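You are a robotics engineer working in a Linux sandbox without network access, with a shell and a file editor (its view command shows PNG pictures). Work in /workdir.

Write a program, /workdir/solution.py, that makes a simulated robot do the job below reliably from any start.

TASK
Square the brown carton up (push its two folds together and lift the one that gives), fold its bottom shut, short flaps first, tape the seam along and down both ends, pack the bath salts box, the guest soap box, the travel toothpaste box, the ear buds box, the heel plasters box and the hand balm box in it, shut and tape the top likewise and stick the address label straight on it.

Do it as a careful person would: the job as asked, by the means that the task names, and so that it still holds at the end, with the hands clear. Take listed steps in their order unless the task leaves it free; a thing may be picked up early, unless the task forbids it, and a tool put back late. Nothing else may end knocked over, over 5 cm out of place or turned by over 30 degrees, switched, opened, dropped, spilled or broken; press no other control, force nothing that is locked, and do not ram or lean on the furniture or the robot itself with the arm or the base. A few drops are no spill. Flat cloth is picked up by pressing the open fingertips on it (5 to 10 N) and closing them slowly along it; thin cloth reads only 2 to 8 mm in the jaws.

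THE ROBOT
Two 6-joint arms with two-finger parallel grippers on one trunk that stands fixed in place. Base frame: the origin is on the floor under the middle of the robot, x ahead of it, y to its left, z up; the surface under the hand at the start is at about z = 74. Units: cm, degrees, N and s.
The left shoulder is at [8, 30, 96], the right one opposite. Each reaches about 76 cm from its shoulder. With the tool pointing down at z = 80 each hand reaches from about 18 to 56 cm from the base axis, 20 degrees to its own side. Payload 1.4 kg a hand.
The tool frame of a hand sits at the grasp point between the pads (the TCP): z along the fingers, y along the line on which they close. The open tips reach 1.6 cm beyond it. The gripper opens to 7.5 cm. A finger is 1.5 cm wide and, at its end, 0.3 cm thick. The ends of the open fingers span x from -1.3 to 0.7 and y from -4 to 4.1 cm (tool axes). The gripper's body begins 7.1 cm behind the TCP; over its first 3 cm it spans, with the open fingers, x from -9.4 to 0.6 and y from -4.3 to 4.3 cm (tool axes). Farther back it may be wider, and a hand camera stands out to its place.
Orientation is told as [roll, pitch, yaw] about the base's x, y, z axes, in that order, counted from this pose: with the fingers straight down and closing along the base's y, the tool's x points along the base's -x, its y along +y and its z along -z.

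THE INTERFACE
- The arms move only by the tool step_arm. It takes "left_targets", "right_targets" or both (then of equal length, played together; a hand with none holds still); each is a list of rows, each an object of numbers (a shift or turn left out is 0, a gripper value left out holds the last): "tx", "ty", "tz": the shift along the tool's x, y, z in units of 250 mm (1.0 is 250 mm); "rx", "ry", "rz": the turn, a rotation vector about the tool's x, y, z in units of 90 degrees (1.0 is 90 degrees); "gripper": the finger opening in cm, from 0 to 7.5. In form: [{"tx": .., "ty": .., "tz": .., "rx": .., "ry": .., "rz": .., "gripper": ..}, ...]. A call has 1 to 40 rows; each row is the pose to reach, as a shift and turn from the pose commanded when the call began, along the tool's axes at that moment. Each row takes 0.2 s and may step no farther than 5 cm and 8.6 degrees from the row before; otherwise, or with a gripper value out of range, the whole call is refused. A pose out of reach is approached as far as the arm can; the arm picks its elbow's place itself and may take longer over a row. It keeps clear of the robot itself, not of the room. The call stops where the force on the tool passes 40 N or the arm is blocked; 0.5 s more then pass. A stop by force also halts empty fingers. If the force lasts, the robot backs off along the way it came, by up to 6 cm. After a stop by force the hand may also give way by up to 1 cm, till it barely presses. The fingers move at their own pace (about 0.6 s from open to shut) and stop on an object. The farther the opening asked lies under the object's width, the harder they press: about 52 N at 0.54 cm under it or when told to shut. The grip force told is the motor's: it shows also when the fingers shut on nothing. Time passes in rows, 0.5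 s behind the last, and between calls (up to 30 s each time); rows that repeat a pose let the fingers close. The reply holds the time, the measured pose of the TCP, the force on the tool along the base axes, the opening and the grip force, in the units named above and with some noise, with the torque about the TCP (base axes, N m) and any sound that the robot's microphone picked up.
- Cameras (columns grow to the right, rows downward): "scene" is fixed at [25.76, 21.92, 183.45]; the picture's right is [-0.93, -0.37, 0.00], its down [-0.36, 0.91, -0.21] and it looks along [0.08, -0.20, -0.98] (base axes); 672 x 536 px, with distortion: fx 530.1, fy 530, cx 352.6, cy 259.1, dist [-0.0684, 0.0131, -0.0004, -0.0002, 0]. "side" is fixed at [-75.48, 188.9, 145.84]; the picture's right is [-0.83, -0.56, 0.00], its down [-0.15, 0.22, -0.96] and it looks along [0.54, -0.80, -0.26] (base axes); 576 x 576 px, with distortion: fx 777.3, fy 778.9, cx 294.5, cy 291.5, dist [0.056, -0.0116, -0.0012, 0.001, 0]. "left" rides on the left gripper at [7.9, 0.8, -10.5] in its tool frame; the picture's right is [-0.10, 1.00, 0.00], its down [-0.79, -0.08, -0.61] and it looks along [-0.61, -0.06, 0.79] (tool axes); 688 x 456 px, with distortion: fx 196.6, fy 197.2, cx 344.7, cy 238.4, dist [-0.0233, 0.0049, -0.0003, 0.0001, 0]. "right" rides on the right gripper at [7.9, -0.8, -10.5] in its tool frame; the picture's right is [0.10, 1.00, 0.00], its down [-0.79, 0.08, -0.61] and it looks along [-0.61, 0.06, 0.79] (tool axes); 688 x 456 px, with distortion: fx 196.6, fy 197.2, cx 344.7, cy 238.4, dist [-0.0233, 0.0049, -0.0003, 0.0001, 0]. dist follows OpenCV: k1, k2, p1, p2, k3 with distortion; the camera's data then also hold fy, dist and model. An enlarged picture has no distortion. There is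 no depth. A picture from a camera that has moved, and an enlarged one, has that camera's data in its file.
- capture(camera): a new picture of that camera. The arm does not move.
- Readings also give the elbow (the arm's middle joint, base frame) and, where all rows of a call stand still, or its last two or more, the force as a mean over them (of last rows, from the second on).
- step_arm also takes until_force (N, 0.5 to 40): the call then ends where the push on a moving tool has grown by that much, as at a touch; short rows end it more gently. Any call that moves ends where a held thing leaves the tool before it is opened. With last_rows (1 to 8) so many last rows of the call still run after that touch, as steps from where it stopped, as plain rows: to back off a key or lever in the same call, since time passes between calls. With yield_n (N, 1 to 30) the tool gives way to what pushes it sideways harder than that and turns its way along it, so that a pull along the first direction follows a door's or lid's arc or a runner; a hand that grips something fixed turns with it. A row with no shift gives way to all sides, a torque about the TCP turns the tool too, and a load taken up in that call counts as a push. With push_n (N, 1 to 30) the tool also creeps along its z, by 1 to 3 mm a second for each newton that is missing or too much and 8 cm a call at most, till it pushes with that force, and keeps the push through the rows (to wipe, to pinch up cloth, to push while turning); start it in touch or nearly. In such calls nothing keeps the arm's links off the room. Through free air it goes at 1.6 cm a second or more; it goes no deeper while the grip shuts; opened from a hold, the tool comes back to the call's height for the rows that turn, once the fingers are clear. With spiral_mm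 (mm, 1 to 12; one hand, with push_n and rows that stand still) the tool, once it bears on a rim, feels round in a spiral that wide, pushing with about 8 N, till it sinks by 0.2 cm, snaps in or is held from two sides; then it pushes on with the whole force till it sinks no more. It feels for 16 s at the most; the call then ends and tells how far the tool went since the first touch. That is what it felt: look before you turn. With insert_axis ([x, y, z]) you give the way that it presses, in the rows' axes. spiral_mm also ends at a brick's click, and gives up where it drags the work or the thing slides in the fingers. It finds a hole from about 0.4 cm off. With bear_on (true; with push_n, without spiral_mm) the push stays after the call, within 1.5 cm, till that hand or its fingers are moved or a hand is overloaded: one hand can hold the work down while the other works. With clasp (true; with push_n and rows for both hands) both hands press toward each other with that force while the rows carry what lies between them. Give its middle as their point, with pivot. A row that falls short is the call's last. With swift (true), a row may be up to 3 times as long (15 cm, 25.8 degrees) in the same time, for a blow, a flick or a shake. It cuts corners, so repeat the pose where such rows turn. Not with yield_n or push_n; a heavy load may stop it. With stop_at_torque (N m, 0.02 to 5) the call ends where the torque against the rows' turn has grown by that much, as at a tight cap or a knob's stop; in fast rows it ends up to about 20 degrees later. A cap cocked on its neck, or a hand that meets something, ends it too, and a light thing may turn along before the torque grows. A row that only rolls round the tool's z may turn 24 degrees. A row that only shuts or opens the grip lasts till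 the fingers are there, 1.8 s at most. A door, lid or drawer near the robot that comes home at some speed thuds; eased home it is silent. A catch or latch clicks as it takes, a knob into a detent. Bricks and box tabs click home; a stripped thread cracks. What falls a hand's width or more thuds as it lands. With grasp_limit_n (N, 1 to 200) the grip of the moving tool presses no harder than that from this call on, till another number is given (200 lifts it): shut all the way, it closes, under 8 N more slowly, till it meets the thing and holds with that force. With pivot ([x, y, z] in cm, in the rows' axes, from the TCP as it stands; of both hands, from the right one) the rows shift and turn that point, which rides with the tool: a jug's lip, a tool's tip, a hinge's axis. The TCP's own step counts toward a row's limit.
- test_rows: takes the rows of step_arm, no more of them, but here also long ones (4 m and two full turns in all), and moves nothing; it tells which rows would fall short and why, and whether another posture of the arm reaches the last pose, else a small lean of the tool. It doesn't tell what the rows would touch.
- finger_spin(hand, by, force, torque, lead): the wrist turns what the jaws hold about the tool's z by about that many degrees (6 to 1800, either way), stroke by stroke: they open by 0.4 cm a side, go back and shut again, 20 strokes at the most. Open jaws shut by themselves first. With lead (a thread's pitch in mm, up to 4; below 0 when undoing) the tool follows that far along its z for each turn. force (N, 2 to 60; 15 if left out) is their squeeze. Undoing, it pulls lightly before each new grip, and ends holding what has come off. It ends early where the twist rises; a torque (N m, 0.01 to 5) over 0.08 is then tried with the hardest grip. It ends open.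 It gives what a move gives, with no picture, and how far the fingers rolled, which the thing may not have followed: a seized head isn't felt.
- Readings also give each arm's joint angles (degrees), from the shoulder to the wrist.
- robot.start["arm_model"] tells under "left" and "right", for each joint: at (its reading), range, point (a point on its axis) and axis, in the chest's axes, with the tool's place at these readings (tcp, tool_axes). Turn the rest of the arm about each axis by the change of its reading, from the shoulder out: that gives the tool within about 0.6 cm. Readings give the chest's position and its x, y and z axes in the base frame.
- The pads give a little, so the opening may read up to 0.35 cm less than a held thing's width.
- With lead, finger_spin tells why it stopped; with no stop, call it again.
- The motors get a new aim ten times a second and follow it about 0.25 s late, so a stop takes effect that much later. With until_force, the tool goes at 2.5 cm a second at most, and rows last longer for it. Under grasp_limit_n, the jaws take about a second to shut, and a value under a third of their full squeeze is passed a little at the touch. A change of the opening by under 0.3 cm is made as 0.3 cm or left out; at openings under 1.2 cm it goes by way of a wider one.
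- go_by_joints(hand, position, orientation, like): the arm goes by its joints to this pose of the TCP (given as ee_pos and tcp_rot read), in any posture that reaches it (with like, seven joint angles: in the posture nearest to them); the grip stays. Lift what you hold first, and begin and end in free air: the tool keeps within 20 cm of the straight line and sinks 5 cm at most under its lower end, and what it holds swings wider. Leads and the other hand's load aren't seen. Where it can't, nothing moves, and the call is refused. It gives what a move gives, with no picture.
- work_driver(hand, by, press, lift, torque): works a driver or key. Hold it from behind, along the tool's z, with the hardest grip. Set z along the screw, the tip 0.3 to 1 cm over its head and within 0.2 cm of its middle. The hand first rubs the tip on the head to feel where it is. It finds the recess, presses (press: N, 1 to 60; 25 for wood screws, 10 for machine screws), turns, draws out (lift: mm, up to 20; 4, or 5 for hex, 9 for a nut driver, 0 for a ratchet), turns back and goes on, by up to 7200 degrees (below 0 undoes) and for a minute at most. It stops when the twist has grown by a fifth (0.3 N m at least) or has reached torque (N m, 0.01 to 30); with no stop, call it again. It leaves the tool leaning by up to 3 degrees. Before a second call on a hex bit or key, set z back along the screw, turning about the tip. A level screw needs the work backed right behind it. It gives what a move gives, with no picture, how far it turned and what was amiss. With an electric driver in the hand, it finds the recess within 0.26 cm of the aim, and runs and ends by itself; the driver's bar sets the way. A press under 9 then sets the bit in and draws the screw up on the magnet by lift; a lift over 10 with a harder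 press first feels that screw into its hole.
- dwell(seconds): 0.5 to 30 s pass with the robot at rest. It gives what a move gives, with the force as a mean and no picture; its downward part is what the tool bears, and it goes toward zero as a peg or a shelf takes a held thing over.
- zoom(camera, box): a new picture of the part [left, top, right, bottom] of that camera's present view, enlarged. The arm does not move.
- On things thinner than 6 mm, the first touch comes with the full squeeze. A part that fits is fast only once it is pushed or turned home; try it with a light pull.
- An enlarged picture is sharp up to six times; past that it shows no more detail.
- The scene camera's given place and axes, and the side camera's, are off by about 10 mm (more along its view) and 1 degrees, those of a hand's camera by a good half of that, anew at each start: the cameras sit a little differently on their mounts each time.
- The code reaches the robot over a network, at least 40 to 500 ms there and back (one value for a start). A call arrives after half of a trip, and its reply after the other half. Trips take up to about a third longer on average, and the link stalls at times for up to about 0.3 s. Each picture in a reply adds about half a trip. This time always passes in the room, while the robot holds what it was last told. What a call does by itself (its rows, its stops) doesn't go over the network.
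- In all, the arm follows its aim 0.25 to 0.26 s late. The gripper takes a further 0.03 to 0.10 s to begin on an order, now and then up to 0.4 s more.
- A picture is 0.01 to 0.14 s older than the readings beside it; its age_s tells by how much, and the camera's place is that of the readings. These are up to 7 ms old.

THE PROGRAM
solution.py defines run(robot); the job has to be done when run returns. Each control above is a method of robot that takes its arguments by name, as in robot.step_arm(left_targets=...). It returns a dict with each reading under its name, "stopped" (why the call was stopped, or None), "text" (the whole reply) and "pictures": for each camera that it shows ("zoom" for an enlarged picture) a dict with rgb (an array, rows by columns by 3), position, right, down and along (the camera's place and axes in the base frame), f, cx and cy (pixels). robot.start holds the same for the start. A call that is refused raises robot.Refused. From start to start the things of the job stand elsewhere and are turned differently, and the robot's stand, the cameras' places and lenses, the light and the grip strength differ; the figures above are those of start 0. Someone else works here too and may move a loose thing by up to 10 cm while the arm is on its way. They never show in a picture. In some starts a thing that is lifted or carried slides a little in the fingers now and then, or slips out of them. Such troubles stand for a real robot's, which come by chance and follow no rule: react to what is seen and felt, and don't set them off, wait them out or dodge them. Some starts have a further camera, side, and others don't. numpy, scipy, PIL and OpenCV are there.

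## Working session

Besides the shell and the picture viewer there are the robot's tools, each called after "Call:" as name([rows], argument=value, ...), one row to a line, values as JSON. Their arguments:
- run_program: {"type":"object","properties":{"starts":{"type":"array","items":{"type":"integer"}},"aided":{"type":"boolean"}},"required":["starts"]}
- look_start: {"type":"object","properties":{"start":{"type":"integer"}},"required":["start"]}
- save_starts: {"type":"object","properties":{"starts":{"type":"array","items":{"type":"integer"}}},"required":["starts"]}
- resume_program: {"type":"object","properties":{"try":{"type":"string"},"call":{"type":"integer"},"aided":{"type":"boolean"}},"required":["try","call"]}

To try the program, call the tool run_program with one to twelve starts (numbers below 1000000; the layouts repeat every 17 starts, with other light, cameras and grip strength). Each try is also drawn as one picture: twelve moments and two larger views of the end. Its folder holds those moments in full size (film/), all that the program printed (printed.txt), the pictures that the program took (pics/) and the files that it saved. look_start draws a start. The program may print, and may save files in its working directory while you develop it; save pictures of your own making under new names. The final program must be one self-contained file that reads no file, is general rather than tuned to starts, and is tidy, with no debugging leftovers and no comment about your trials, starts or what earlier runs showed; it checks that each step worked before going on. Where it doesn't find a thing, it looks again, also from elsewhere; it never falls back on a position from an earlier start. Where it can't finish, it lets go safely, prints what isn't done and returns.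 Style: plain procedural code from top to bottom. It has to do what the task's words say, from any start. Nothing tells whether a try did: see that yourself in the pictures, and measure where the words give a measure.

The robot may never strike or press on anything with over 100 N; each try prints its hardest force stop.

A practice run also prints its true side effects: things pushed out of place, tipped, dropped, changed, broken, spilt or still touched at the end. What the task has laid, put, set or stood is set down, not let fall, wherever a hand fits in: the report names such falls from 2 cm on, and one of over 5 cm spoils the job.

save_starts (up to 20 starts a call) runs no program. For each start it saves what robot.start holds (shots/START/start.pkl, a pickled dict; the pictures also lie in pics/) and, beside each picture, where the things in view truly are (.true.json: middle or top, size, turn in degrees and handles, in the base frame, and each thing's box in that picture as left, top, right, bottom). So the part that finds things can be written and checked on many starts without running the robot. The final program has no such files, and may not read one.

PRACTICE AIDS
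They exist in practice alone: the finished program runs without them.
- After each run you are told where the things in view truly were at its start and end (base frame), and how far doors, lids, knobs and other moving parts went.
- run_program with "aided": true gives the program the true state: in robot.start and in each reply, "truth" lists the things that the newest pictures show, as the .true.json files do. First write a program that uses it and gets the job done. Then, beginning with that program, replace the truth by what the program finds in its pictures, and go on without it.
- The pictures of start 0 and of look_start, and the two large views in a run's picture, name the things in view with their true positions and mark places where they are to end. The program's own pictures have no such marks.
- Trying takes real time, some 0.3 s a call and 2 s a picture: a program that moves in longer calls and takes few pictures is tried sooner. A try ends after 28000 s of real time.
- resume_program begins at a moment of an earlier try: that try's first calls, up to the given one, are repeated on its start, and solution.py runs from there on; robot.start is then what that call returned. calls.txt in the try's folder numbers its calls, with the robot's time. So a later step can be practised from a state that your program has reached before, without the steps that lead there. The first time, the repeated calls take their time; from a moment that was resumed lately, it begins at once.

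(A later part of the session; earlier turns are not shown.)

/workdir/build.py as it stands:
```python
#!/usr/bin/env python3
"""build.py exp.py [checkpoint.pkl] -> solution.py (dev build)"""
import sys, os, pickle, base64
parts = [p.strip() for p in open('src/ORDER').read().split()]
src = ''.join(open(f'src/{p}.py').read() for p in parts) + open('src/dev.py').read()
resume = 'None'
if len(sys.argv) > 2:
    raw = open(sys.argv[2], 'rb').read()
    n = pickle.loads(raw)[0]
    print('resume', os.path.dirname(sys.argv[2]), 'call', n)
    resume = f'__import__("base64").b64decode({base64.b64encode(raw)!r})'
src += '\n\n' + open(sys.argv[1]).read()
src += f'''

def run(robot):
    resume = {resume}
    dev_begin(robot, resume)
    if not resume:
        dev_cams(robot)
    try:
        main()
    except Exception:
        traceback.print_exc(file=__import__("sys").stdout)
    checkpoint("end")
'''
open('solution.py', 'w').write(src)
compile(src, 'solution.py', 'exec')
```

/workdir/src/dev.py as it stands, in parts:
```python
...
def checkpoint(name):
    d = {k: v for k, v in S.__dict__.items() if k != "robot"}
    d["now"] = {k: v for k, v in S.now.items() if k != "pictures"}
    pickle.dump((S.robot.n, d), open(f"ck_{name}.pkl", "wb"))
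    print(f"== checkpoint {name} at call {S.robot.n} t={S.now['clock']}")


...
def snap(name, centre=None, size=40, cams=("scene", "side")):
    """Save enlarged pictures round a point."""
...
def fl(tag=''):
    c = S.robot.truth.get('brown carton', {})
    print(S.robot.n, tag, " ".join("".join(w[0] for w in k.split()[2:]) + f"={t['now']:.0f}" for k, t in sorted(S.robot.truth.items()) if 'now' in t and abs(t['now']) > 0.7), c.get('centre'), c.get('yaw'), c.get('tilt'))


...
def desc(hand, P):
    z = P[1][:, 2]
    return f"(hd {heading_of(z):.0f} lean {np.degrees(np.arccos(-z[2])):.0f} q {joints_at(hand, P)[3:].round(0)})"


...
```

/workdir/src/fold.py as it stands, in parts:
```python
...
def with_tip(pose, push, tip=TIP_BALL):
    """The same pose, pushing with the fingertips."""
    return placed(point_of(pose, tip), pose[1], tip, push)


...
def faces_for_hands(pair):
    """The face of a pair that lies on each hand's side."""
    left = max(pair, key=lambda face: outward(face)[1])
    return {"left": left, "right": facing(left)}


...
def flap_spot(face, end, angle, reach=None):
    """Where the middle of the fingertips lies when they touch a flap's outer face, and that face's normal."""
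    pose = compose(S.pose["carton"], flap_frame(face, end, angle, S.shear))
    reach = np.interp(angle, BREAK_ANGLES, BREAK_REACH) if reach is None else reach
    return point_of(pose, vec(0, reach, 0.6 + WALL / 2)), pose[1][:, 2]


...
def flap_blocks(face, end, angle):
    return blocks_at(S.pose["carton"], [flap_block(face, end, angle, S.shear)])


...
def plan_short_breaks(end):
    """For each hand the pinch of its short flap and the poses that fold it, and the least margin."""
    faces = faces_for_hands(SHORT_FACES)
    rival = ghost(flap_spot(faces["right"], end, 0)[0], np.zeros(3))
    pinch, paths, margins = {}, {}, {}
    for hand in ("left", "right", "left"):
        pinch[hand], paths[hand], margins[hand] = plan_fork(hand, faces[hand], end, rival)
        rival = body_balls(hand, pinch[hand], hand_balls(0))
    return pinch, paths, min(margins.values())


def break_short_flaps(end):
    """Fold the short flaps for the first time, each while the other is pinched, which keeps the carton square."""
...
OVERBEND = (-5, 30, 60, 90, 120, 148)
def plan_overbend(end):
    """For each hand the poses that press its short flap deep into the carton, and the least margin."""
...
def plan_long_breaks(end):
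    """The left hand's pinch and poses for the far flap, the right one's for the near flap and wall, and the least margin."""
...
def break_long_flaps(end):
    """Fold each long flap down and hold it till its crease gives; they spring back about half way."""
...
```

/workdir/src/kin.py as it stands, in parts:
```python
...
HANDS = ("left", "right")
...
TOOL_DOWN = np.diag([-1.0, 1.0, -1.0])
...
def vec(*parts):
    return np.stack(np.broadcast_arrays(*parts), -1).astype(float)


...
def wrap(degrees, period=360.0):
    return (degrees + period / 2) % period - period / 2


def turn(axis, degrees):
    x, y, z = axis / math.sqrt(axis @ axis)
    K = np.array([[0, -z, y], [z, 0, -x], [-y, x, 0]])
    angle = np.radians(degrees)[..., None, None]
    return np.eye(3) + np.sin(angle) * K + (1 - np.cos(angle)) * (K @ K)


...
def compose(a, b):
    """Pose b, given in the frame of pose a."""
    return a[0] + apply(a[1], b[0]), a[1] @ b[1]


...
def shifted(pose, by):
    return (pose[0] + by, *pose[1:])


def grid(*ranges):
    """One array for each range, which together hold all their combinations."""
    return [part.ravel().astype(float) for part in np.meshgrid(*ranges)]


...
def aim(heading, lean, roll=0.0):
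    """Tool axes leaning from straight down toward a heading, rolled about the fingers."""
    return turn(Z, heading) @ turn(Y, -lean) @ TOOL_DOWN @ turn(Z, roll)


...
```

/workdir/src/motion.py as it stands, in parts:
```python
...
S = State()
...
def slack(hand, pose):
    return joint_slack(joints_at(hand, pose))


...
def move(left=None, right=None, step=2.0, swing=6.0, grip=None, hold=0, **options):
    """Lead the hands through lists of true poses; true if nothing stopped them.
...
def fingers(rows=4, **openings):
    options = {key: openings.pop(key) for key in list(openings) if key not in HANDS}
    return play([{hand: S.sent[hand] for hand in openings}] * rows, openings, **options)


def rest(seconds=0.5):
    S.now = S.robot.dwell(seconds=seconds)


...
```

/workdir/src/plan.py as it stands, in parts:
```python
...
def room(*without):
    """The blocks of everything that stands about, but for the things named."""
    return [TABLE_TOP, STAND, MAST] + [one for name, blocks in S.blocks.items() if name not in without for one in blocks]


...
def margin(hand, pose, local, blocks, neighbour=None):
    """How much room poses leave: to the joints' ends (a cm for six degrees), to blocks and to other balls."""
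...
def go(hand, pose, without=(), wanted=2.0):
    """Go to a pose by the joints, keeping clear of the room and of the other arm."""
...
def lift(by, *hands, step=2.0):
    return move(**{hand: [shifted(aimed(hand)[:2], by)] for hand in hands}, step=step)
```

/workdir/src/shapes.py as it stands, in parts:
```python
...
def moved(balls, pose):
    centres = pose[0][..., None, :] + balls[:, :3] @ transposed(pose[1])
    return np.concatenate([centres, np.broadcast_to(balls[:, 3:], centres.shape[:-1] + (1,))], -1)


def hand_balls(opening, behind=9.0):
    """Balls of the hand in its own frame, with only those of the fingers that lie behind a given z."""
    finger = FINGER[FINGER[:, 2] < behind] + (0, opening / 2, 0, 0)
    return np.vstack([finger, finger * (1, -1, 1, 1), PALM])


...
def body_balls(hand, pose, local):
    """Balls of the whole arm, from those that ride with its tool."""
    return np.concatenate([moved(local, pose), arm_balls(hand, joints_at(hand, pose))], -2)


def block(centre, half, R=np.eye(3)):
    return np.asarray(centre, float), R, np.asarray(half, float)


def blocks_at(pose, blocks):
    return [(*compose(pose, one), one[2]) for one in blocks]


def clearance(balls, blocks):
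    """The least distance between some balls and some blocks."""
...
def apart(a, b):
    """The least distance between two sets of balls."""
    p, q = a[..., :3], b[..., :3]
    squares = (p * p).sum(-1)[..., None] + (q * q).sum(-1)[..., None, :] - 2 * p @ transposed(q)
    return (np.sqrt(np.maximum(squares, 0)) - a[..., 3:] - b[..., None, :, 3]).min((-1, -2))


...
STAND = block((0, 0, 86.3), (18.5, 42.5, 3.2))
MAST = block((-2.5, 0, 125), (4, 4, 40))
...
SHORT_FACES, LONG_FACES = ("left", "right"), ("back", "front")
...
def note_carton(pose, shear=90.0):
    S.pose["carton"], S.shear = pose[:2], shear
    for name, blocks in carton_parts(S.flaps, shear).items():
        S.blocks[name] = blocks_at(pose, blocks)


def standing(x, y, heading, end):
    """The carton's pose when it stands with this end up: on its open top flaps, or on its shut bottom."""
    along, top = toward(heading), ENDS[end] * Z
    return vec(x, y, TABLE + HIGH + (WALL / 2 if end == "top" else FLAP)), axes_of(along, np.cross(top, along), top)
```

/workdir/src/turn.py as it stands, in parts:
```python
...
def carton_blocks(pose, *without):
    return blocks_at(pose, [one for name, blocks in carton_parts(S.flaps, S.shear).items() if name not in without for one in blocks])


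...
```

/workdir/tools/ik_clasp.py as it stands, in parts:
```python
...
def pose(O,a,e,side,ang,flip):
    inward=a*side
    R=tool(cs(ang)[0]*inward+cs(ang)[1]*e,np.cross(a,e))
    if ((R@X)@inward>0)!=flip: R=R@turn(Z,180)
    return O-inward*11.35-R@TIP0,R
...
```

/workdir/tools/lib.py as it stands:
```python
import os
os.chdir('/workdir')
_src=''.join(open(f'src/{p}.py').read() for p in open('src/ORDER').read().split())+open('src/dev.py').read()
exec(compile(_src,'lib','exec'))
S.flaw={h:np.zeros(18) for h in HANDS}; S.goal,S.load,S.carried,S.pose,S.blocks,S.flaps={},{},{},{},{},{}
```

```bash
cd /workdir && cat > tmp/t.py <<'E'
exec(open('tools/lib.py').read())
S.flaps={(f,'bottom'):90 for f in SHORT_FACES+LONG_FACES}
for spot in ((47.8,-6.5,-28),(44,-2,-55),(42,0,-90),(51,-6,-25)):
    note_carton(standing(*spot,'top'),90)
    pinch,paths,m=plan_short_breaks('top')
    p2,m2=plan_overbend('top')
    print(spot,round(m,1),round(m2,1))
    faces = faces_for_hands(SHORT_FACES)
    for h in HANDS:
        blocks = room(*[(face, 'top') for face in SHORT_FACES])
        print('  ',h,[ (float(margin(h,p,hand_balls(0,1.0),blocks).round(1)), float(clearance(moved(hand_balls(0,-1.0),p),flap_blocks(faces[h],'top',max(a,30))).round(1))) for p,a in zip(p2[h],OVERBEND)], desc(h,p2[h][-1]))
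    print('  apart',[float(apart(body_balls('left',a,hand_balls(0,1.0)),body_balls('right',b,hand_balls(0,1.0))).round(1)) for a,b in zip(p2['left'],p2['right'])])
E
python3 tmp/t.py
```

```text
(47.8, -6.5, -28) 1.8 -0.3
   left [(6.7, 4.5), (5.0, 0.8), (4.4, 2.1), (3.1, 2.1), (2.5, 1.2), (1.5, 0.6)] (hd -51 lean 12 q [ 48.   2. -12.])
   right [(2.3, 4.7), (2.1, 0.8), (2.5, 1.6), (2.7, 2.0), (0.9, 1.3), (-0.3, 0.9)] (hd 51 lean 12 q [ 63.  -6. -37.])
  apart [15.4, 11.2, 6.3, 3.8, 4.3, 3.0]
(44, -2, -55) 2.1 -0.4
   left [(6.6, 4.5), (5.0, 0.8), (4.4, 2.1), (3.2, 2.1), (2.5, 1.2), (1.4, 0.6)] (hd -51 lean 12 q [38.  3. 21.])
   right [(4.7, 5.0), (3.8, 1.1), (2.6, 1.7), (2.7, 2.0), (1.0, 1.4), (-0.4, 0.7)] (hd 51 lean 12 q [50. -5. -4.])
  apart [19.1, 11.4, 7.3, 3.8, 4.3, 4.2]
(42, 0, -90) 2.1 -0.2
   left [(5.8, 4.5), (5.0, 0.8), (4.0, 2.1), (2.7, 2.1), (2.4, 1.2), (1.6, 0.7)] (hd -51 lean 12 q [36.  3. 55.])
   right [(5.9, 5.3), (4.3, 1.4), (3.3, 1.9), (2.1, 1.6), (0.8, 1.3), (-0.2, 0.8)] (hd 0 lean 12 q [40.  6. 31.])
  apart [18.8, 12.4, 8.2, 6.1, 4.6, 3.1]
(51, -6, -25) 1.8 -0.3
   left [(6.2, 4.5), (4.8, 0.8), (3.8, 2.1), (2.2, 2.1), (1.7, 1.1), (0.5, 0.3)] (hd -83 lean 24 q [41. 17. 21.])
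   right [(1.3, 4.6), (1.3, 0.8), (2.4, 1.5), (1.0, 1.7), (0.9, 1.7), (-0.3, 1.3)] (hd 28 lean 24 q [ 39.  -2. -36.])
  apart [14.8, 7.7, 4.5, 4.2, 2.4, 1.9]
```

```bash
cd /workdir && sed -i 's/    for hand in ("left", "right", "left"):\n        face = faces/XX/' src/fold.py && python3 - <<'E'
s=open('/workdir/src/fold.py').read()
s=s.replace('''    for hand in ("left", "right", "left"):
        face = faces[hand]''','''    for hand in 2 * HANDS:
        face = faces[hand]''')
open('/workdir/src/fold.py','w').write(s)
E
python3 tmp/t.py | grep '^(' ; cat > exp/e42.py <<'E'
def main():
    S.flaps={(f,'bottom'):90 for f in SHORT_FACES+LONG_FACES}
    note_carton(standing(47.8,-6.5,-28,'top'),87.4)
    end='top'
    break_short_flaps(end); fl('broken'); checkpoint('broken')
    faces = faces_for_hands(SHORT_FACES)
    paths, least = plan_overbend(end)
    fingers(left=0, right=0)
    for hand in HANDS: go(hand, paths[hand][0])
    P={hand: [with_tip(pose, -min(3, angle / 30) * flap_spot(faces[hand], end, angle)[1]) for pose, angle in zip(paths[hand], OVERBEND)] for hand in HANDS}
    move(**{h:P[h][:2] for h in HANDS},step=1.0); fl('30')
    for k,holds in ((3,(1,20,60,120)),(4,(1,1,1,20,60,120))):
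        for t in holds:
            move(**{h:P[h][2:k+1] for h in HANDS},step=1.5)
            for _ in range(max(1,t//30)): rest(min(t,30))
            fl(f'held {t}')
            move(**{h:paths[h][k-1:0:-1] for h in HANDS},step=1.5); rest(1); fl('   free')
    rest(30); fl('later'); rest(30); fl('later')
E
python3 build.py exp/e42.py runs/061_start5/ck_upright.pkl
```

```text
(47.8, -6.5, -28) 1.8 -0.3
(44, -2, -55) 2.1 -0.1
(42, 0, -90) 2.1 0.5
(51, -6, -25) 1.8 -0.3
resume runs/061_start5 call 261
```

Call:
resume_program(try="runs/061_start5", call=261, aided=true)

```text
start 5: the program ran to its end; ended at 1138 s after 83 calls; force stops 0; side effects: none; picture: runs/062_start5/film.png
truly, at the start (base frame, cm): brown carton middle [50.3, 3.5, 74.2], turned -90.0 degrees; bath salts box middle [52.3, 31.6, 76.0], turned -140.0 degrees; brown carton inside top [45.8, 3.5, 81.8], turned -90.0 degrees; guest soap box middle [43.6, 20.6, 75.5], turned 149.0 degrees; travel toothpaste box middle [70.2, 3.2, 75.4], turned -93.0 degrees; ear buds box middle [60.4, -30.4, 75.9], turned 28.0 degrees; heel plasters box middle [54.5, 46.1, 75.2], turned -149.0 degrees; hand balm box middle [46.7, -31.2, 76.0], turned -75.0 degrees; address label middle [69.8, 25.5, 81.5], turned -74.0 degrees; brown carton back bottom flap middle [41.3, -11.5, 75.1], turned to 0.0 degrees (shut 90.0, open 0.0); brown carton right bottom flap middle [41.7, -15.0, 74.4], turned to -0.0 degrees (shut 90.0, open 0.0); brown carton back wall middle [50.2, -11.5, 75.1], turned to 178.0 degrees (shut 90.0, open 0.0); brown carton front bottom flap middle [41.4, 3.5, 74.2], turned to 0.0 degrees (shut 90.0, open 0.0); brown carton left bottom flap middle [41.8, 7.0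, 74.8], turned to 0.0 degrees (shut 90.0, open 0.0); brown carton left wall middle [50.3, 7.0, 74.8], turned to 2.0 degrees (shut 90.0, open 0.0); brown carton back top flap middle [59.1, -11.5, 75.1], turned to 0.0 degrees (shut 90.0, open 0.0)
truly, at the end (base frame, cm): brown carton middle [50.3, 1.2, 79.3], turned -26.0 degrees; bath salts box middle [52.3, 31.6, 76.0], turned -140.0 degrees; guest soap box middle [43.6, 21.0, 75.5], turned 151.0 degrees; travel toothpaste box middle [70.2, 3.2, 75.4], turned -93.0 degrees; heel plasters box middle [54.5, 46.1, 75.2], turned -149.0 degrees; hand balm box middle [46.7, -31.2, 76.0], turned -75.0 degrees; address label middle [69.8, 25.5, 81.5], turned -74.0 degrees; brown carton left top flap middle [40.6, -2.5, 84.6], turned to 79.5 degrees (shut 90.0, open 0.0); brown carton right top flap middle [53.8, -9.2, 84.4], turned to 83.4 degrees (shut 90.0, open 0.0); brown carton right wall middle [57.3, -10.8, 79.2], turned to 87.4 degrees (shut 90.0, open 0.0); brown carton left wall middle [37.1, -1.0, 79.2], turned to 87.4 degrees (shut 90.0, open 0.0); brown carton back top flap middle [44.1, -12.9, 88.1], turned to 0.2 degrees (shut 90.0, open 0.0); brown carton front top flap middle [50.3, 1.2, 88.1], turned to 0.2 degrees (shut 90.0, open 0.0); brown carton right bottom flap middle [53.8, -9.2, 74.5], turned to 89.7 degrees (shut 90.0, open 0.0); brown carton left bottom flap middle [40.6, -2.5, 74.6], turned to 91.1 degrees (shut 90.0, open 0.0); brown carton back wall middle [44.1, -12.9, 79.2], turned to 92.6 degrees (shut 90.0, open 0.0)
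truly, parts that move: brown carton back bottom flap turns from 90 (shut) to 0 (open) degrees: 0 at the start, 0 to 90.3 on the way, 90 at the end; brown carton right bottom flap turns from 90 (shut) to 0 (open) degrees: -0 at the start, -0 to 90.9 on the way, 89.7 at the end; brown carton back wall turns from 90 (shut) to 0 (open) degrees: 178 at the start, 92.6 to 178 on the way, 92.6 at the end; brown carton front bottom flap turns from 90 (shut) to 0 (open) degrees: 0 at the start, 0 to 90.3 on the way, 90 at the end; brown carton left bottom flap turns from 90 (shut) to 0 (open) degrees: 0 at the start, 0 to 94.1 on the way, 91.1 at the end; brown carton left wall turns from 90 (shut) to 0 (open) degrees: 2 at the start, 2 to 87.4 on the way, 87.4 at the end; brown carton back top flap turns from 90 (shut) to 0 (open) degrees: 0 at the start, -3.7 to 1.9 on the way, 0.2 at the end; brown carton right wall turns from 90 (shut) to 0 (open) degrees: 87.4 at the start, 87.4 to 87.4 on the way, 87.4 at the end
break short 1.8 (hd -118 lean 36 q [67. 38. 82.]) (hd -118 lean 30 q [72. 32. 81.]) (hd 62 lean 30 q [ 60. -22. -42.]) (hd 62 lean 30 q [ 38. -20. -37.])
290 broken bw=93 lbf=91 ltf=17 lw=87 rtf=51 rw=87 [50.5, -0.1, 79.2] -31.0 90
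== checkpoint broken at call 290 t=587.2
294 30 bw=93 ltf=33 lw=87 rbf=90 rtf=51 rw=87 [50.8, -0.4, 79.2] -30.0 90
296 held 1 lbf=91 ltf=91 lw=87 rbf=90 rtf=83 rw=87 [50.8, -0.3, 79.2] -31.0 90
298    free lbf=91 ltf=41 lw=87 rbf=90 rtf=51 rw=87 [50.8, -0.3, 79.2] -30.0 90
300 held 20 lbf=91 ltf=95 lw=87 rbf=90 rtf=90 rw=87 [50.8, -0.3, 79.2] -30.0 90
302    free lbf=91 ltf=52 lw=87 rbf=90 rtf=51 rw=87 [50.8, -0.1, 79.2] -30.0 90
305 held 60 lbf=91 ltf=98 lw=87 rbf=90 rtf=91 rw=87 [50.5, 0.1, 79.2] -30.0 90
307    free lbf=91 ltf=55 lw=87 rbf=90 rtf=51 rw=87 [50.5, 0.1, 79.2] -30.0 90
312 held 120 lbf=91 ltf=100 lw=87 rbf=90 rtf=93 rw=87 [50.3, 0.3, 79.2] -29.0 90
314    free lbf=91 ltf=56 lw=87 rbf=90 rtf=52 rw=87 [50.4, 0.3, 79.2] -29.0 90
316 held 1 bw=93 lbf=91 ltf=120 lw=87 rbf=90 rtf=124 rw=87 [50.2, 0.5, 79.2] -29.0 90
318    free lbf=91 ltf=66 lw=87 rbf=90 rtf=68 rw=87 [50.1, 0.7, 79.2] -29.0 90
320 held 1 bw=93 fbf=90 lbf=91 ltf=124 lw=87 rbf=90 rtf=131 rw=87 [50.0, 0.7, 79.2] -29.0 90
322    free lbf=91 ltf=71 lw=87 rbf=90 rtf=74 rw=87 [50.1, 0.8, 79.2] -29.0 90
324 held 1 bw=93 fbf=90 lbf=91 ltf=125 lw=87 rbf=90 rtf=130 rw=87 [50.1, 0.8, 79.2] -29.0 90
326    free lbf=91 ltf=73 lw=87 rbf=90 rtf=77 rw=87 [50.2, 0.8, 79.2] -28.0 90
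328 held 20 bw=93 fbf=90 lbf=91 ltf=126 lw=87 rbf=90 rtf=132 rw=87 [50.2, 0.8, 79.2] -28.0 90
330    free lbf=91 ltf=76 lw=87 rbf=90 rtf=83 rw=87 [50.2, 1.0, 79.2] -27.0 90
333 held 60 bw=93 fbf=90 lbf=91 ltf=130 lw=87 rbf=90 rtf=132 rw=87 [50.3, 1.0, 79.2] -27.0 90
335    free lbf=91 ltf=78 lw=87 rbf=90 rtf=80 rw=87 [50.3, 1.1, 79.2] -27.0 90
340 held 120 bw=93 fbf=90 lbf=91 ltf=132 lw=87 rbf=90 rtf=134 rw=87 [50.3, 1.1, 79.2] -26.0 90
342    free bw=93 ltf=80 lw=87 rbf=90 rtf=83 rw=87 [50.3, 1.2, 79.3] -26.0 90
343 later lbf=91 ltf=80 lw=87 rbf=90 rtf=83 rw=87 [50.3, 1.2, 79.3] -26.0 90
344 later lbf=91 ltf=80 lw=87 rbf=90 rtf=83 rw=87 [50.3, 1.2, 79.3] -26.0 90
== checkpoint end at call 344 t=1138.3
```

```bash
cd /workdir && ls shots/0 shots/0/pics; cat > tools/layouts.py <<'E'
import json,glob
def layout(n):
    T={}
    for f in sorted(glob.glob(f'/workdir/shots/{n}/pics/*.true.json')):
        d=json.load(open(f))
        for t in (d if isinstance(d,list) else d.get('things',d.get('truth'))): T.setdefault(t['name'],t)
    return T
E
cat > tmp/t.py <<'E'
exec(open('tools/lib.py').read()); exec(open('tools/layouts.py').read())
for n in range(17):
    T=layout(n); out=[]
    for name,t in sorted(T.items()):
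        if not name.endswith(' box'): continue
        P=(np.array(t['centre']),turn(Z,t['yaw'])); h=t['size'][2]
        res=[]
        for maxtilt in (0,25):
            lean,flip,tilt=grid(range(-60,61,6),(0,180),np.arange(-maxtilt,maxtilt+1,12.5))
            R=P[1]@turn(Z,flip)@turn(X,tilt)@turn(Y,-lean)@TOOL_DOWN
            p=P[0]+(h/2-0.3)*Z+0*lean[:,None]
            res.append({hd:np.minimum(margin(hd,(p,R),hand_balls(7),[STAND,MAST]),slack(hd,(p+4*Z,R))/6).max() for hd in HANDS})
        s=''.join(hd[0].upper() if res[0][hd]>1 else hd[0] if res[1][hd]>1 else '' for hd in HANDS) or '!!'
        out.append(f"{name.split()[-2][:4]}({t['centre'][0]:.0f},{t['centre'][1]:.0f},{wrap(t['yaw'],180):.0f}){s}")
    c=T['brown carton']; l=T.get('address label')
    print(n,' '.join(out),'| C',np.round(c['centre'][:2]),c['yaw'],'L',l and (np.round(l['centre'][:2]),l['yaw']))
E
python3 tmp/t.py
```

```text
shots/0:
pics
start.pkl

shots/0/pics:
000_left.json
000_left.png
000_left.true.json
000_right.json
000_right.png
000_right.true.json
000_scene.json
000_scene.png
000_scene.true.json
000_side.json
000_side.png
000_side.true.json
0 salt(43,26,-60)Lr buds(63,4,-39)L soap(32,28,-6)Lr balm(27,-25,65)LR plas(39,44,6)L toot(60,16,-26)L | C [40.  4.] -59.0 L (array([63., 33.]), -91.0)
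1 salt(40,49,-84)L buds(70,-2,21)R soap(50,41,-36)L balm(56,-26,57)R plas(45,27,50)LR toot(69,15,-65)l | C [49.  7.] -86.0 L (array([62., 41.]), -101.0)
2 salt(40,30,-13)L buds(67,-37,73)r soap(37,14,-65)LR balm(43,-39,71)R plas(56,15,86)Lr toot(67,0,84)r | C [49. -9.] -91.0 L (array([65., 18.]), -80.0)
3 salt(46,24,5)Lr buds(66,-11,-45)r soap(47,34,4)L balm(34,-32,17)R plas(34,31,24)Lr toot(63,9,86)lr | C [44.  1.] -86.0 L (array([59., 36.]), -112.0)
4 salt(37,40,68)L buds(61,-28,16)R soap(38,29,3)Lr balm(34,-30,44)R plas(52,20,0)Lr toot(64,16,-69)L | C [42.  0.] -63.0 L (array([61., 34.]), -106.0)
5 salt(52,32,40)L buds(60,-30,28)R soap(44,21,-31)Lr balm(47,-31,-75)R plas(54,46,31)L toot(70,3,87)!! | C [50.  4.] -90.0 L (array([70., 26.]), -74.0)
6 salt(40,28,-55)Lr buds(71,-20,28)R soap(41,15,-50)Lr balm(47,-38,87)R plas(56,19,-32)L toot(69,15,-3)L | C [50. -4.] -92.0 L (array([67., 29.]), -86.0)
7 salt(41,52,-42)L buds(63,-14,-80)r soap(28,52,-87)L balm(46,-25,-74)LR plas(32,33,76)LR toot(55,24,-69)L | C [38.  9.] -78.0 L (array([55., 41.]), -101.0)
8 salt(38,11,80)LR buds(69,-38,48)R soap(50,34,63)L balm(50,-40,30)R plas(69,-13,7)R toot(64,13,22)Lr | C [ 50. -10.] -87.0 L (array([63., 26.]), -65.0)
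9 salt(36,25,-80)LR buds(59,-33,35)R soap(65,4,52)lR balm(32,-40,76)R plas(36,9,22)LR toot(42,38,46)L | C [41. -9.] -97.0 L (array([58., 25.]), -98.0)
10 salt(20,40,81)L buds(52,3,9)LR soap(32,35,-77)Lr balm(52,-30,1)R plas(23,21,67)L toot(48,16,-30)Lr | C [30. -1.] -58.0 L (array([46., 35.]), -82.0)
11 salt(34,52,-34)L buds(58,4,13)LR soap(32,29,80)LR balm(27,-20,-88)LR plas(56,21,22)Lr toot(34,40,15)L | C [36. 12.] -84.0 L (array([50., 35.]), -89.0)
12 salt(37,27,73)LR buds(67,-0,-74)l soap(41,49,18)L balm(70,-22,86)!! plas(47,23,67)LR toot(70,24,-2)L | C [49.  8.] -90.0 L (array([62., 38.]), -90.0)
13 salt(36,37,41)L buds(66,-14,-32)R soap(46,25,-50)L balm(48,-34,82)R plas(52,39,-90)L toot(65,4,89)lr | C [39. -1.] -77.0 L (array([67., 26.]), -119.0)
14 salt(38,40,81)L buds(68,-11,-83)!! soap(46,24,-84)Lr balm(39,-26,-43)LR plas(53,37,56)L toot(71,7,-80)!! | C [47.  5.] -97.0 L (array([71., 28.]), -103.0)
15 salt(34,47,15)L buds(67,-3,81)r soap(43,28,-23)L balm(62,-12,1)lR plas(43,39,9)L toot(54,50,-22)L | C [43.  8.] -93.0 L (array([56., 34.]), -115.0)
16 salt(35,58,52)L buds(52,-10,58)lR soap(25,31,4)L balm(25,-22,33)lR plas(28,44,56)L toot(52,30,37)L | C [37. 10.] -105.0 L (array([45., 44.]), -85.0)
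```

```bash
cd /workdir && cat > exp/e43.py <<'E'
def main():
    end='top'
    S.flaps.update({(f,'top'):82 for f in SHORT_FACES})
    note_carton(standing(47.2,-5.85,-26,'top'),87.4)
    lift(5*Z,*HANDS)
    go('left',(vec(35,25,102),aim(-10,30))); go('right',(vec(35,-25,102),aim(10,30)))
    global move
    m0=move
    def move(*a,**k):
        r=m0(*a,**k)
        if k.get('step',2)<=1.5: fl()
        return r
    break_long_flaps(end); fl('done'); snap('a',S.pose['carton'][0],45)
E
cat > tmp/t.py <<'E'
exec(open('tools/lib.py').read())
S.flaps={(f,'bottom'):90 for f in SHORT_FACES+LONG_FACES}; S.flaps.update({(f,'top'):82 for f in SHORT_FACES})
for spot in ((47.2,-5.85,-26),(51,-6,-25),(50,-3,-25),(50,-6,-35)):
    note_carton(standing(*spot,'top'),87.4)
    print(spot,plan_long_breaks('top')[-1])
E
python3 tmp/t.py; python3 build.py exp/e43.py runs/062_start5/ck_end.pkl
```

```text
(47.2, -5.85, -26) 2.2650539144694752
(51, -6, -25) 2.5255752861126153
(50, -3, -25) 2.525575286112617
(50, -6, -35) 2.5255752861126277
resume runs/062_start5 call 344
```

Call:
resume_program(try="runs/062_start5", call=344, aided=true)

```text
start 5: the program ran to its end; ended at 1219 s after 43 calls; force stops 0; side effects: none; picture: runs/063_start5/film.png
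truly, at the start (base frame, cm): brown carton middle [50.3, 3.5, 74.2], turned -90.0 degrees; bath salts box middle [52.3, 31.6, 76.0], turned -140.0 degrees; brown carton inside top [45.8, 3.5, 81.8], turned -90.0 degrees; guest soap box middle [43.6, 20.6, 75.5], turned 149.0 degrees; travel toothpaste box middle [70.2, 3.2, 75.4], turned -93.0 degrees; ear buds box middle [60.4, -30.4, 75.9], turned 28.0 degrees; heel plasters box middle [54.5, 46.1, 75.2], turned -149.0 degrees; hand balm box middle [46.7, -31.2, 76.0], turned -75.0 degrees; address label middle [69.8, 25.5, 81.5], turned -74.0 degrees; brown carton back bottom flap middle [41.3, -11.5, 75.1], turned to 0.0 degrees (shut 90.0, open 0.0); brown carton right bottom flap middle [41.7, -15.0, 74.4], turned to -0.0 degrees (shut 90.0, open 0.0); brown carton back wall middle [50.2, -11.5, 75.1], turned to 178.0 degrees (shut 90.0, open 0.0); brown carton front bottom flap middle [41.4, 3.5, 74.2], turned to 0.0 degrees (shut 90.0, open 0.0); brown carton left bottom flap middle [41.8, 7.0, 74.8], turned to 0.0 degrees (shut 90.0, open 0.0); brown carton left wall middle [50.3, 7.0, 74.8], turned to 2.0 degrees (shut 90.0, open 0.0); brown carton back top flap middle [59.1, -11.5, 75.1], turned to 0.0 degrees (shut 90.0, open 0.0)
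truly, at the end (base frame, cm): brown carton middle [50.4, 0.7, 79.2], turned -27.0 degrees; bath salts box middle [52.3, 31.6, 76.0], turned -140.0 degrees; brown carton inside top [47.0, -6.2, 74.8], turned -27.0 degrees; guest soap box middle [43.6, 21.0, 75.5], turned 151.0 degrees; travel toothpaste box middle [70.2, 3.2, 75.4], turned -93.0 degrees; ear buds box middle [60.4, -30.4, 75.9], turned 28.0 degrees; heel plasters box middle [54.5, 46.1, 75.2], turned -149.0 degrees; hand balm box middle [46.7, -31.2, 76.0], turned -75.0 degrees; address label middle [69.8, 25.5, 81.5], turned -74.0 degrees; brown carton back wall middle [43.7, -13.1, 79.2], turned to 90.8 degrees (shut 90.0, open 0.0); brown carton front top flap middle [49.5, -1.3, 87.4], turned to 34.9 degrees (shut 90.0, open 0.0); brown carton back top flap middle [45.0, -10.4, 86.6], turned to 52.5 degrees (shut 90.0, open 0.0); brown carton left top flap middle [40.5, -2.9, 84.1], turned to 86.6 degrees (shut 90.0, open 0.0); brown carton back bottom flap middle [45.4, -9.7, 74.2], turned to 90.0 degrees (shut 90.0, open 0.0); brown carton right top flap middle [53.6, -9.6, 84.1], turned to 87.7 degrees (shut 90.0, open 0.0); brown carton right bottom flap middle [53.6, -9.6, 74.5], turned to 89.7 degrees (shut 90.0, open 0.0)
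truly, parts that move: brown carton back bottom flap turns from 90 (shut) to 0 (open) degrees: 0 at the start, 0 to 90 on the way, 90 at the end; brown carton right bottom flap turns from 90 (shut) to 0 (open) degrees: -0 at the start, -0 to 90 on the way, 89.7 at the end; brown carton back wall turns from 90 (shut) to 0 (open) degrees: 178 at the start, 90.7 to 178 on the way, 90.8 at the end; brown carton front bottom flap turns from 90 (shut) to 0 (open) degrees: 0 at the start, 0 to 90.3 on the way, 90 at the end; brown carton left bottom flap turns from 90 (shut) to 0 (open) degrees: 0 at the start, 0 to 91.3 on the way, 91.1 at the end; brown carton left wall turns from 90 (shut) to 0 (open) degrees: 2 at the start, 2 to 89.3 on the way, 89.2 at the end; brown carton back top flap turns from 90 (shut) to 0 (open) degrees: 0 at the start, 0 to 90.3 on the way, 52.5 at the end; brown carton front top flap turns from 90 (shut) to 0 (open) degrees: 1.2 at the start, 0.2 to 72 on the way, 34.9 at the end
q [ 23.  -8. -13.]) (hd 85 lean 17 q [ 68. -17.  41.]) (hd 85 lean 17 q [ 62. -16.  46.]) (hd 64 lean 60 q [-16. -47. -36.])
351  bw=93 fbf=90 ltf=80 lw=87 rtf=83 [50.3, 1.2, 79.3] -26.0 90
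354  bw=93 fbf=90 ltf=80 lw=87 rtf=81 [50.3, 1.2, 79.2] -26.0 90
355  btf=5 bw=92 fbf=90 ftf=1 ltf=80 lw=88 rtf=82 [50.4, 1.3, 79.2] -26.0 90
356  btf=8 bw=92 fbf=90 ftf=2 ltf=80 lw=88 rtf=82 [50.5, 1.7, 79.2] -26.0 90
357  btf=11 bw=91 fbf=90 ftf=2 ltf=80 lw=89 rtf=82 [50.6, 1.7, 79.2] -26.0 90
358  btf=14 bw=91 fbf=90 ftf=2 ltf=80 lw=89 rtf=82 [50.6, 1.7, 79.2] -26.0 90
359  btf=19 bw=91 fbf=90 ftf=2 ltf=80 lw=89 rtf=83 [50.6, 1.7, 79.2] -26.0 90
360  btf=20 bw=91 fbf=90 ftf=2 ltf=80 lw=89 rtf=83 [50.6, 1.7, 79.2] -26.0 90
361  btf=21 bw=91 fbf=90 ftf=2 ltf=80 lw=89 rtf=84 [50.6, 1.7, 79.2] -26.0 90
362  btf=22 bw=91 fbf=90 ftf=2 ltf=81 lw=89 rtf=84 [50.6, 1.7, 79.2] -26.0 90
363  btf=24 bw=91 fbf=90 ftf=2 ltf=81 lw=89 rtf=84 [50.6, 1.7, 79.2] -26.0 90
364  btf=28 bw=91 fbf=90 ftf=2 ltf=82 lw=89 rtf=85 [50.6, 1.7, 79.2] -26.0 90
365  bbf=90 btf=90 bw=91 ftf=2 ltf=90 rtf=90 rw=89 [50.6, 1.7, 79.2] -26.0 90
366  bbf=90 btf=90 bw=91 ftf=2 ltf=90 rtf=90 rw=89 [50.6, 1.7, 79.2] -26.0 90
367  bbf=90 btf=90 bw=91 ftf=2 ltf=90 rtf=90 rw=89 [50.6, 1.7, 79.2] -26.0 90
368  bbf=90 btf=90 bw=91 ftf=2 ltf=90 rtf=90 rw=89 [50.6, 1.7, 79.2] -26.0 90
369  bbf=90 btf=90 bw=91 ftf=2 ltf=90 rtf=90 rw=89 [50.6, 1.7, 79.2] -26.0 90
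370  bbf=90 btf=90 bw=91 ftf=2 ltf=90 rtf=90 rw=89 [50.6, 1.7, 79.2] -26.0 90
373  btf=53 bw=91 fbf=90 ftf=2 ltf=87 lw=89 rtf=88 [50.6, 1.7, 79.2] -26.0 90
373 back btf=53 bw=91 fbf=90 ftf=2 ltf=87 lw=89 rtf=88 [50.6, 1.7, 79.2] -26.0 90
376  bbf=90 btf=53 bw=91 ftf=2 ltf=87 rbf=90 rtf=88 [50.7, 1.7, 79.2] -26.0 90
378  bbf=90 btf=53 bw=91 ftf=2 ltf=87 rbf=90 rtf=88 [50.6, 1.5, 79.2] -26.0 90
379  bbf=90 btf=53 bw=91 ftf=12 ltf=87 rbf=90 rtf=88 [50.5, 1.3, 79.5] -26.0 91
380  bbf=90 btf=53 bw=91 ftf=13 ltf=87 rbf=90 rtf=88 [50.5, 1.2, 79.5] -26.0 91
381  bbf=90 btf=53 bw=91 ftf=16 ltf=87 rbf=90 rtf=88 [50.4, 1.2, 79.3] -26.0 90
382  bbf=90 btf=53 bw=91 ftf=21 ltf=87 rbf=90 rtf=88 [50.4, 1.2, 79.2] -26.0 90
383  bbf=90 btf=53 bw=91 ftf=55 ltf=88 lw=89 rtf=88 [50.3, 1.3, 79.2] -26.0 90
384  bbf=90 btf=53 bw=91 ftf=72 ltf=89 lw=89 rtf=88 [50.3, 1.3, 79.2] -26.0 90
385  bbf=90 btf=52 bw=91 ftf=35 ltf=87 rbf=90 rtf=88 [50.4, 0.7, 79.2] -27.0 90
385 done bbf=90 btf=52 bw=91 ftf=35 ltf=87 rbf=90 rtf=88 [50.4, 0.7, 79.2] -27.0 90
== checkpoint end at call 387 t=1218.9
```

```bash
cd /workdir && cat > tmp/p.py <<'E'
exec(open('tools/lib.py').read())
S.flaps={(f,'bottom'):90 for f in SHORT_FACES+LONG_FACES}
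FLOOR=-4.5
SIZE={'A':(8.8,5.2,4),'B':(8.2,5.2,3),'C':(11.5,3.4,2.8),'D':(7.8,4.8,3.8),'E':(7.5,5,2.4),'F':(4.8,5.6,4)}
def options(size,slot):
    x,y,z,yaw=slot
    s,lam,flip,sig=grid(np.linspace(-1,1,5)*(size[0]/2-1.9),range(-25,26,5),(0,180),range(-20,21,5))
    Rg=turn(Z,flip)@turn(Y,-lam)@TOOL_DOWN
    pg=vec(s,0,size[2]/2-1.3)-Rg@vec(-0.3,0,1.6)
    Rb=turn(Z,yaw)@turn(X,sig)
    pb=vec(x,y,FLOOR+z+0.3+abs(Rb[:,2])@np.array(size)/2)
    return compose((pb,Rb),(pg,Rg)),(s,lam,flip,sig)
def evaluate(layout,spot=None,hand=None):
    C=(np.zeros(3),np.eye(3)) if spot is None else standing(*spot,'top')
    blocks=carton_blocks(C,*[(f,'bottom') for f in SHORT_FACES+LONG_FACES]); out=[]
    for name,slot in layout:
        P,par=options(SIZE[name],slot); P=compose(C,P)
        m=clearance(moved(hand_balls(SIZE[name][1]+0.7,0.0),P),blocks)
        if hand: m=np.minimum(m,slack(hand,P)/6); m=np.minimum(m,slack(hand,shifted(P,5*Z))/6+0.5)
        k=np.argmax(m-0.01*abs(par[3])); out.append(f"{name} {m[k]:.1f} ({par[0][k]:.1f} l{par[1][k]:.0f} f{par[2][k]:.0f} s{par[3][k]:.0f})")
        blocks=blocks+blocks_at(C,[block((slot[0],slot[1],FLOOR+slot[2]+SIZE[name][2]/2),np.array(SIZE[name])/2,turn(Z,slot[3]))])
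    print(spot,hand,' '.join(out))
S.shear=90
T=[('C',(0,-4.8,0,0)),('B',(-7.2,2.4,0,90)),('E',(7.2,2.6,0,90)),('A',(0,2.3,0,90)),('D',(0,3,4,90)),('F',(0,-4.4,3.4,90))]
U=[('B',(-7.6,2.4,0,90)),('E',(7.7,2.6,0,90)),('C',(-2.7,1,0,90)),('A',(2.2,2.4,0,90)),('F',(2.2,-4.7,0,90)),('D',(1.2,2.5,4,90))]
if __name__=='__main__':
  for L in (T,U): evaluate(L)
  for sign in (1,-1):
    L=[(n,(s[0],sign*s[1],s[2],s[3])) for n,s in T]
    for spot,hand in (((45,5,-30),'left'),((42,8,-30),'left'),((48,-7,-25),'right'),((44,-12,25),'right'),((43,-2,0),'left'),((43,-2,0),'right')): evaluate(L,spot,hand)
E
python3 tmp/p.py
```

```text
None None C 0.4 (1.9 l5 f0 s-20) B -0.3 (-2.2 l10 f180 s15) E -0.2 (0.0 l0 f180 s-15) A 0.3 (2.5 l-10 f180 s-5) D 2.1 (1.0 l0 f180 s0) F 2.0 (0.0 l0 f0 s-15)
None None B -0.3 (-2.2 l10 f180 s15) E -0.3 (0.0 l0 f180 s-15) C -0.3 (1.9 l5 f180 s0) A 0.3 (2.5 l-10 f180 s-5) F 0.3 (-0.2 l-10 f0 s-5) D 2.1 (0.0 l10 f180 s0)
(45, 5, -30) left C 0.4 (1.9 l5 f0 s-20) B -0.3 (-2.2 l10 f180 s15) E -0.3 (0.0 l0 f180 s-15) A 0.3 (2.5 l-10 f180 s-5) D 2.1 (1.0 l0 f180 s0) F 2.0 (0.0 l0 f0 s-15)
(42, 8, -30) left C 0.4 (1.9 l5 f0 s-20) B -0.3 (-2.2 l10 f180 s15) E -0.3 (0.0 l0 f180 s-15) A 0.3 (2.5 l-10 f180 s-5) D 2.1 (1.0 l0 f180 s0) F 2.0 (0.0 l0 f0 s-15)
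(48, -7, -25) right C 0.1 (3.9 l15 f0 s-20) B -0.3 (-2.2 l25 f0 s15) E -0.4 (-1.9 l15 f0 s-15) A -0.3 (-2.5 l10 f0 s0) D 0.6 (-2.0 l25 f0 s5) F 2.0 (0.0 l0 f0 s-15)
(44, -12, 25) right C 0.4 (1.9 l5 f0 s-20) B -0.3 (-2.2 l10 f180 s15) E -0.2 (0.0 l0 f180 s-15) A 0.3 (2.5 l-10 f180 s5) D 2.1 (1.0 l0 f180 s0) F 2.0 (0.0 l0 f0 s-15)
(43, -2, 0) left C 0.4 (1.9 l5 f0 s-20) B -0.3 (-2.2 l10 f180 s15) E -0.2 (0.0 l0 f180 s-15) A 0.3 (2.5 l-10 f180 s-5) D 2.1 (1.0 l0 f180 s-5) F -0.5 (0.0 l25 f180 s0)
(43, -2, 0) right C 0.4 (1.9 l5 f0 s-20) B -0.3 (-2.2 l25 f0 s15) E -0.4 (-1.9 l15 f0 s-15) A -0.3 (-2.5 l10 f0 s0) D 0.6 (-2.0 l25 f0 s-5) F 2.0 (0.0 l0 f0 s-15)
(45, 5, -30) left C 0.4 (1.9 l5 f0 s20) B -0.3 (2.2 l10 f0 s15) E -0.2 (0.0 l0 f0 s-15) A 0.3 (-2.5 l-10 f0 s5) D 2.1 (-1.0 l0 f0 s0) F 2.0 (0.0 l0 f180 s-15)
(42, 8, -30) left C 0.4 (1.9 l5 f0 s20) B -0.3 (2.2 l10 f0 s15) E -0.2 (0.0 l0 f0 s-15) A 0.3 (-2.5 l-10 f0 s5) D 2.1 (-1.0 l0 f0 s0) F 2.0 (0.0 l0 f180 s-15)
(48, -7, -25) right C 0.4 (1.9 l5 f0 s20) B -0.3 (2.2 l10 f0 s15) E -0.3 (0.0 l0 f0 s-15) A 0.3 (-2.5 l-10 f0 s-5) D 2.1 (-1.0 l0 f0 s0) F -0.5 (0.0 l25 f0 s0)
(44, -12, 25) right C 0.4 (1.9 l5 f0 s20) B -0.3 (2.2 l10 f0 s15) E -0.2 (0.0 l0 f0 s-15) A 0.3 (-2.5 l-10 f0 s-5) D 2.1 (-1.0 l0 f0 s0) F 2.0 (0.0 l0 f180 s-15)
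(43, -2, 0) left C -0.0 (3.9 l15 f0 s15) B -0.3 (2.2 l25 f180 s15) E -0.4 (1.9 l15 f180 s-15) A -0.3 (2.5 l10 f180 s0) D 0.6 (2.0 l25 f180 s-5) F 2.0 (0.0 l0 f180 s-15)
(43, -2, 0) right C 0.4 (1.9 l5 f0 s20) B -0.3 (2.2 l10 f0 s15) E -0.3 (0.0 l0 f0 s-15) A 0.3 (-2.5 l-10 f0 s-5) D 2.1 (-1.0 l0 f0 s0) F -0.5 (0.0 l25 f0 s0)
```

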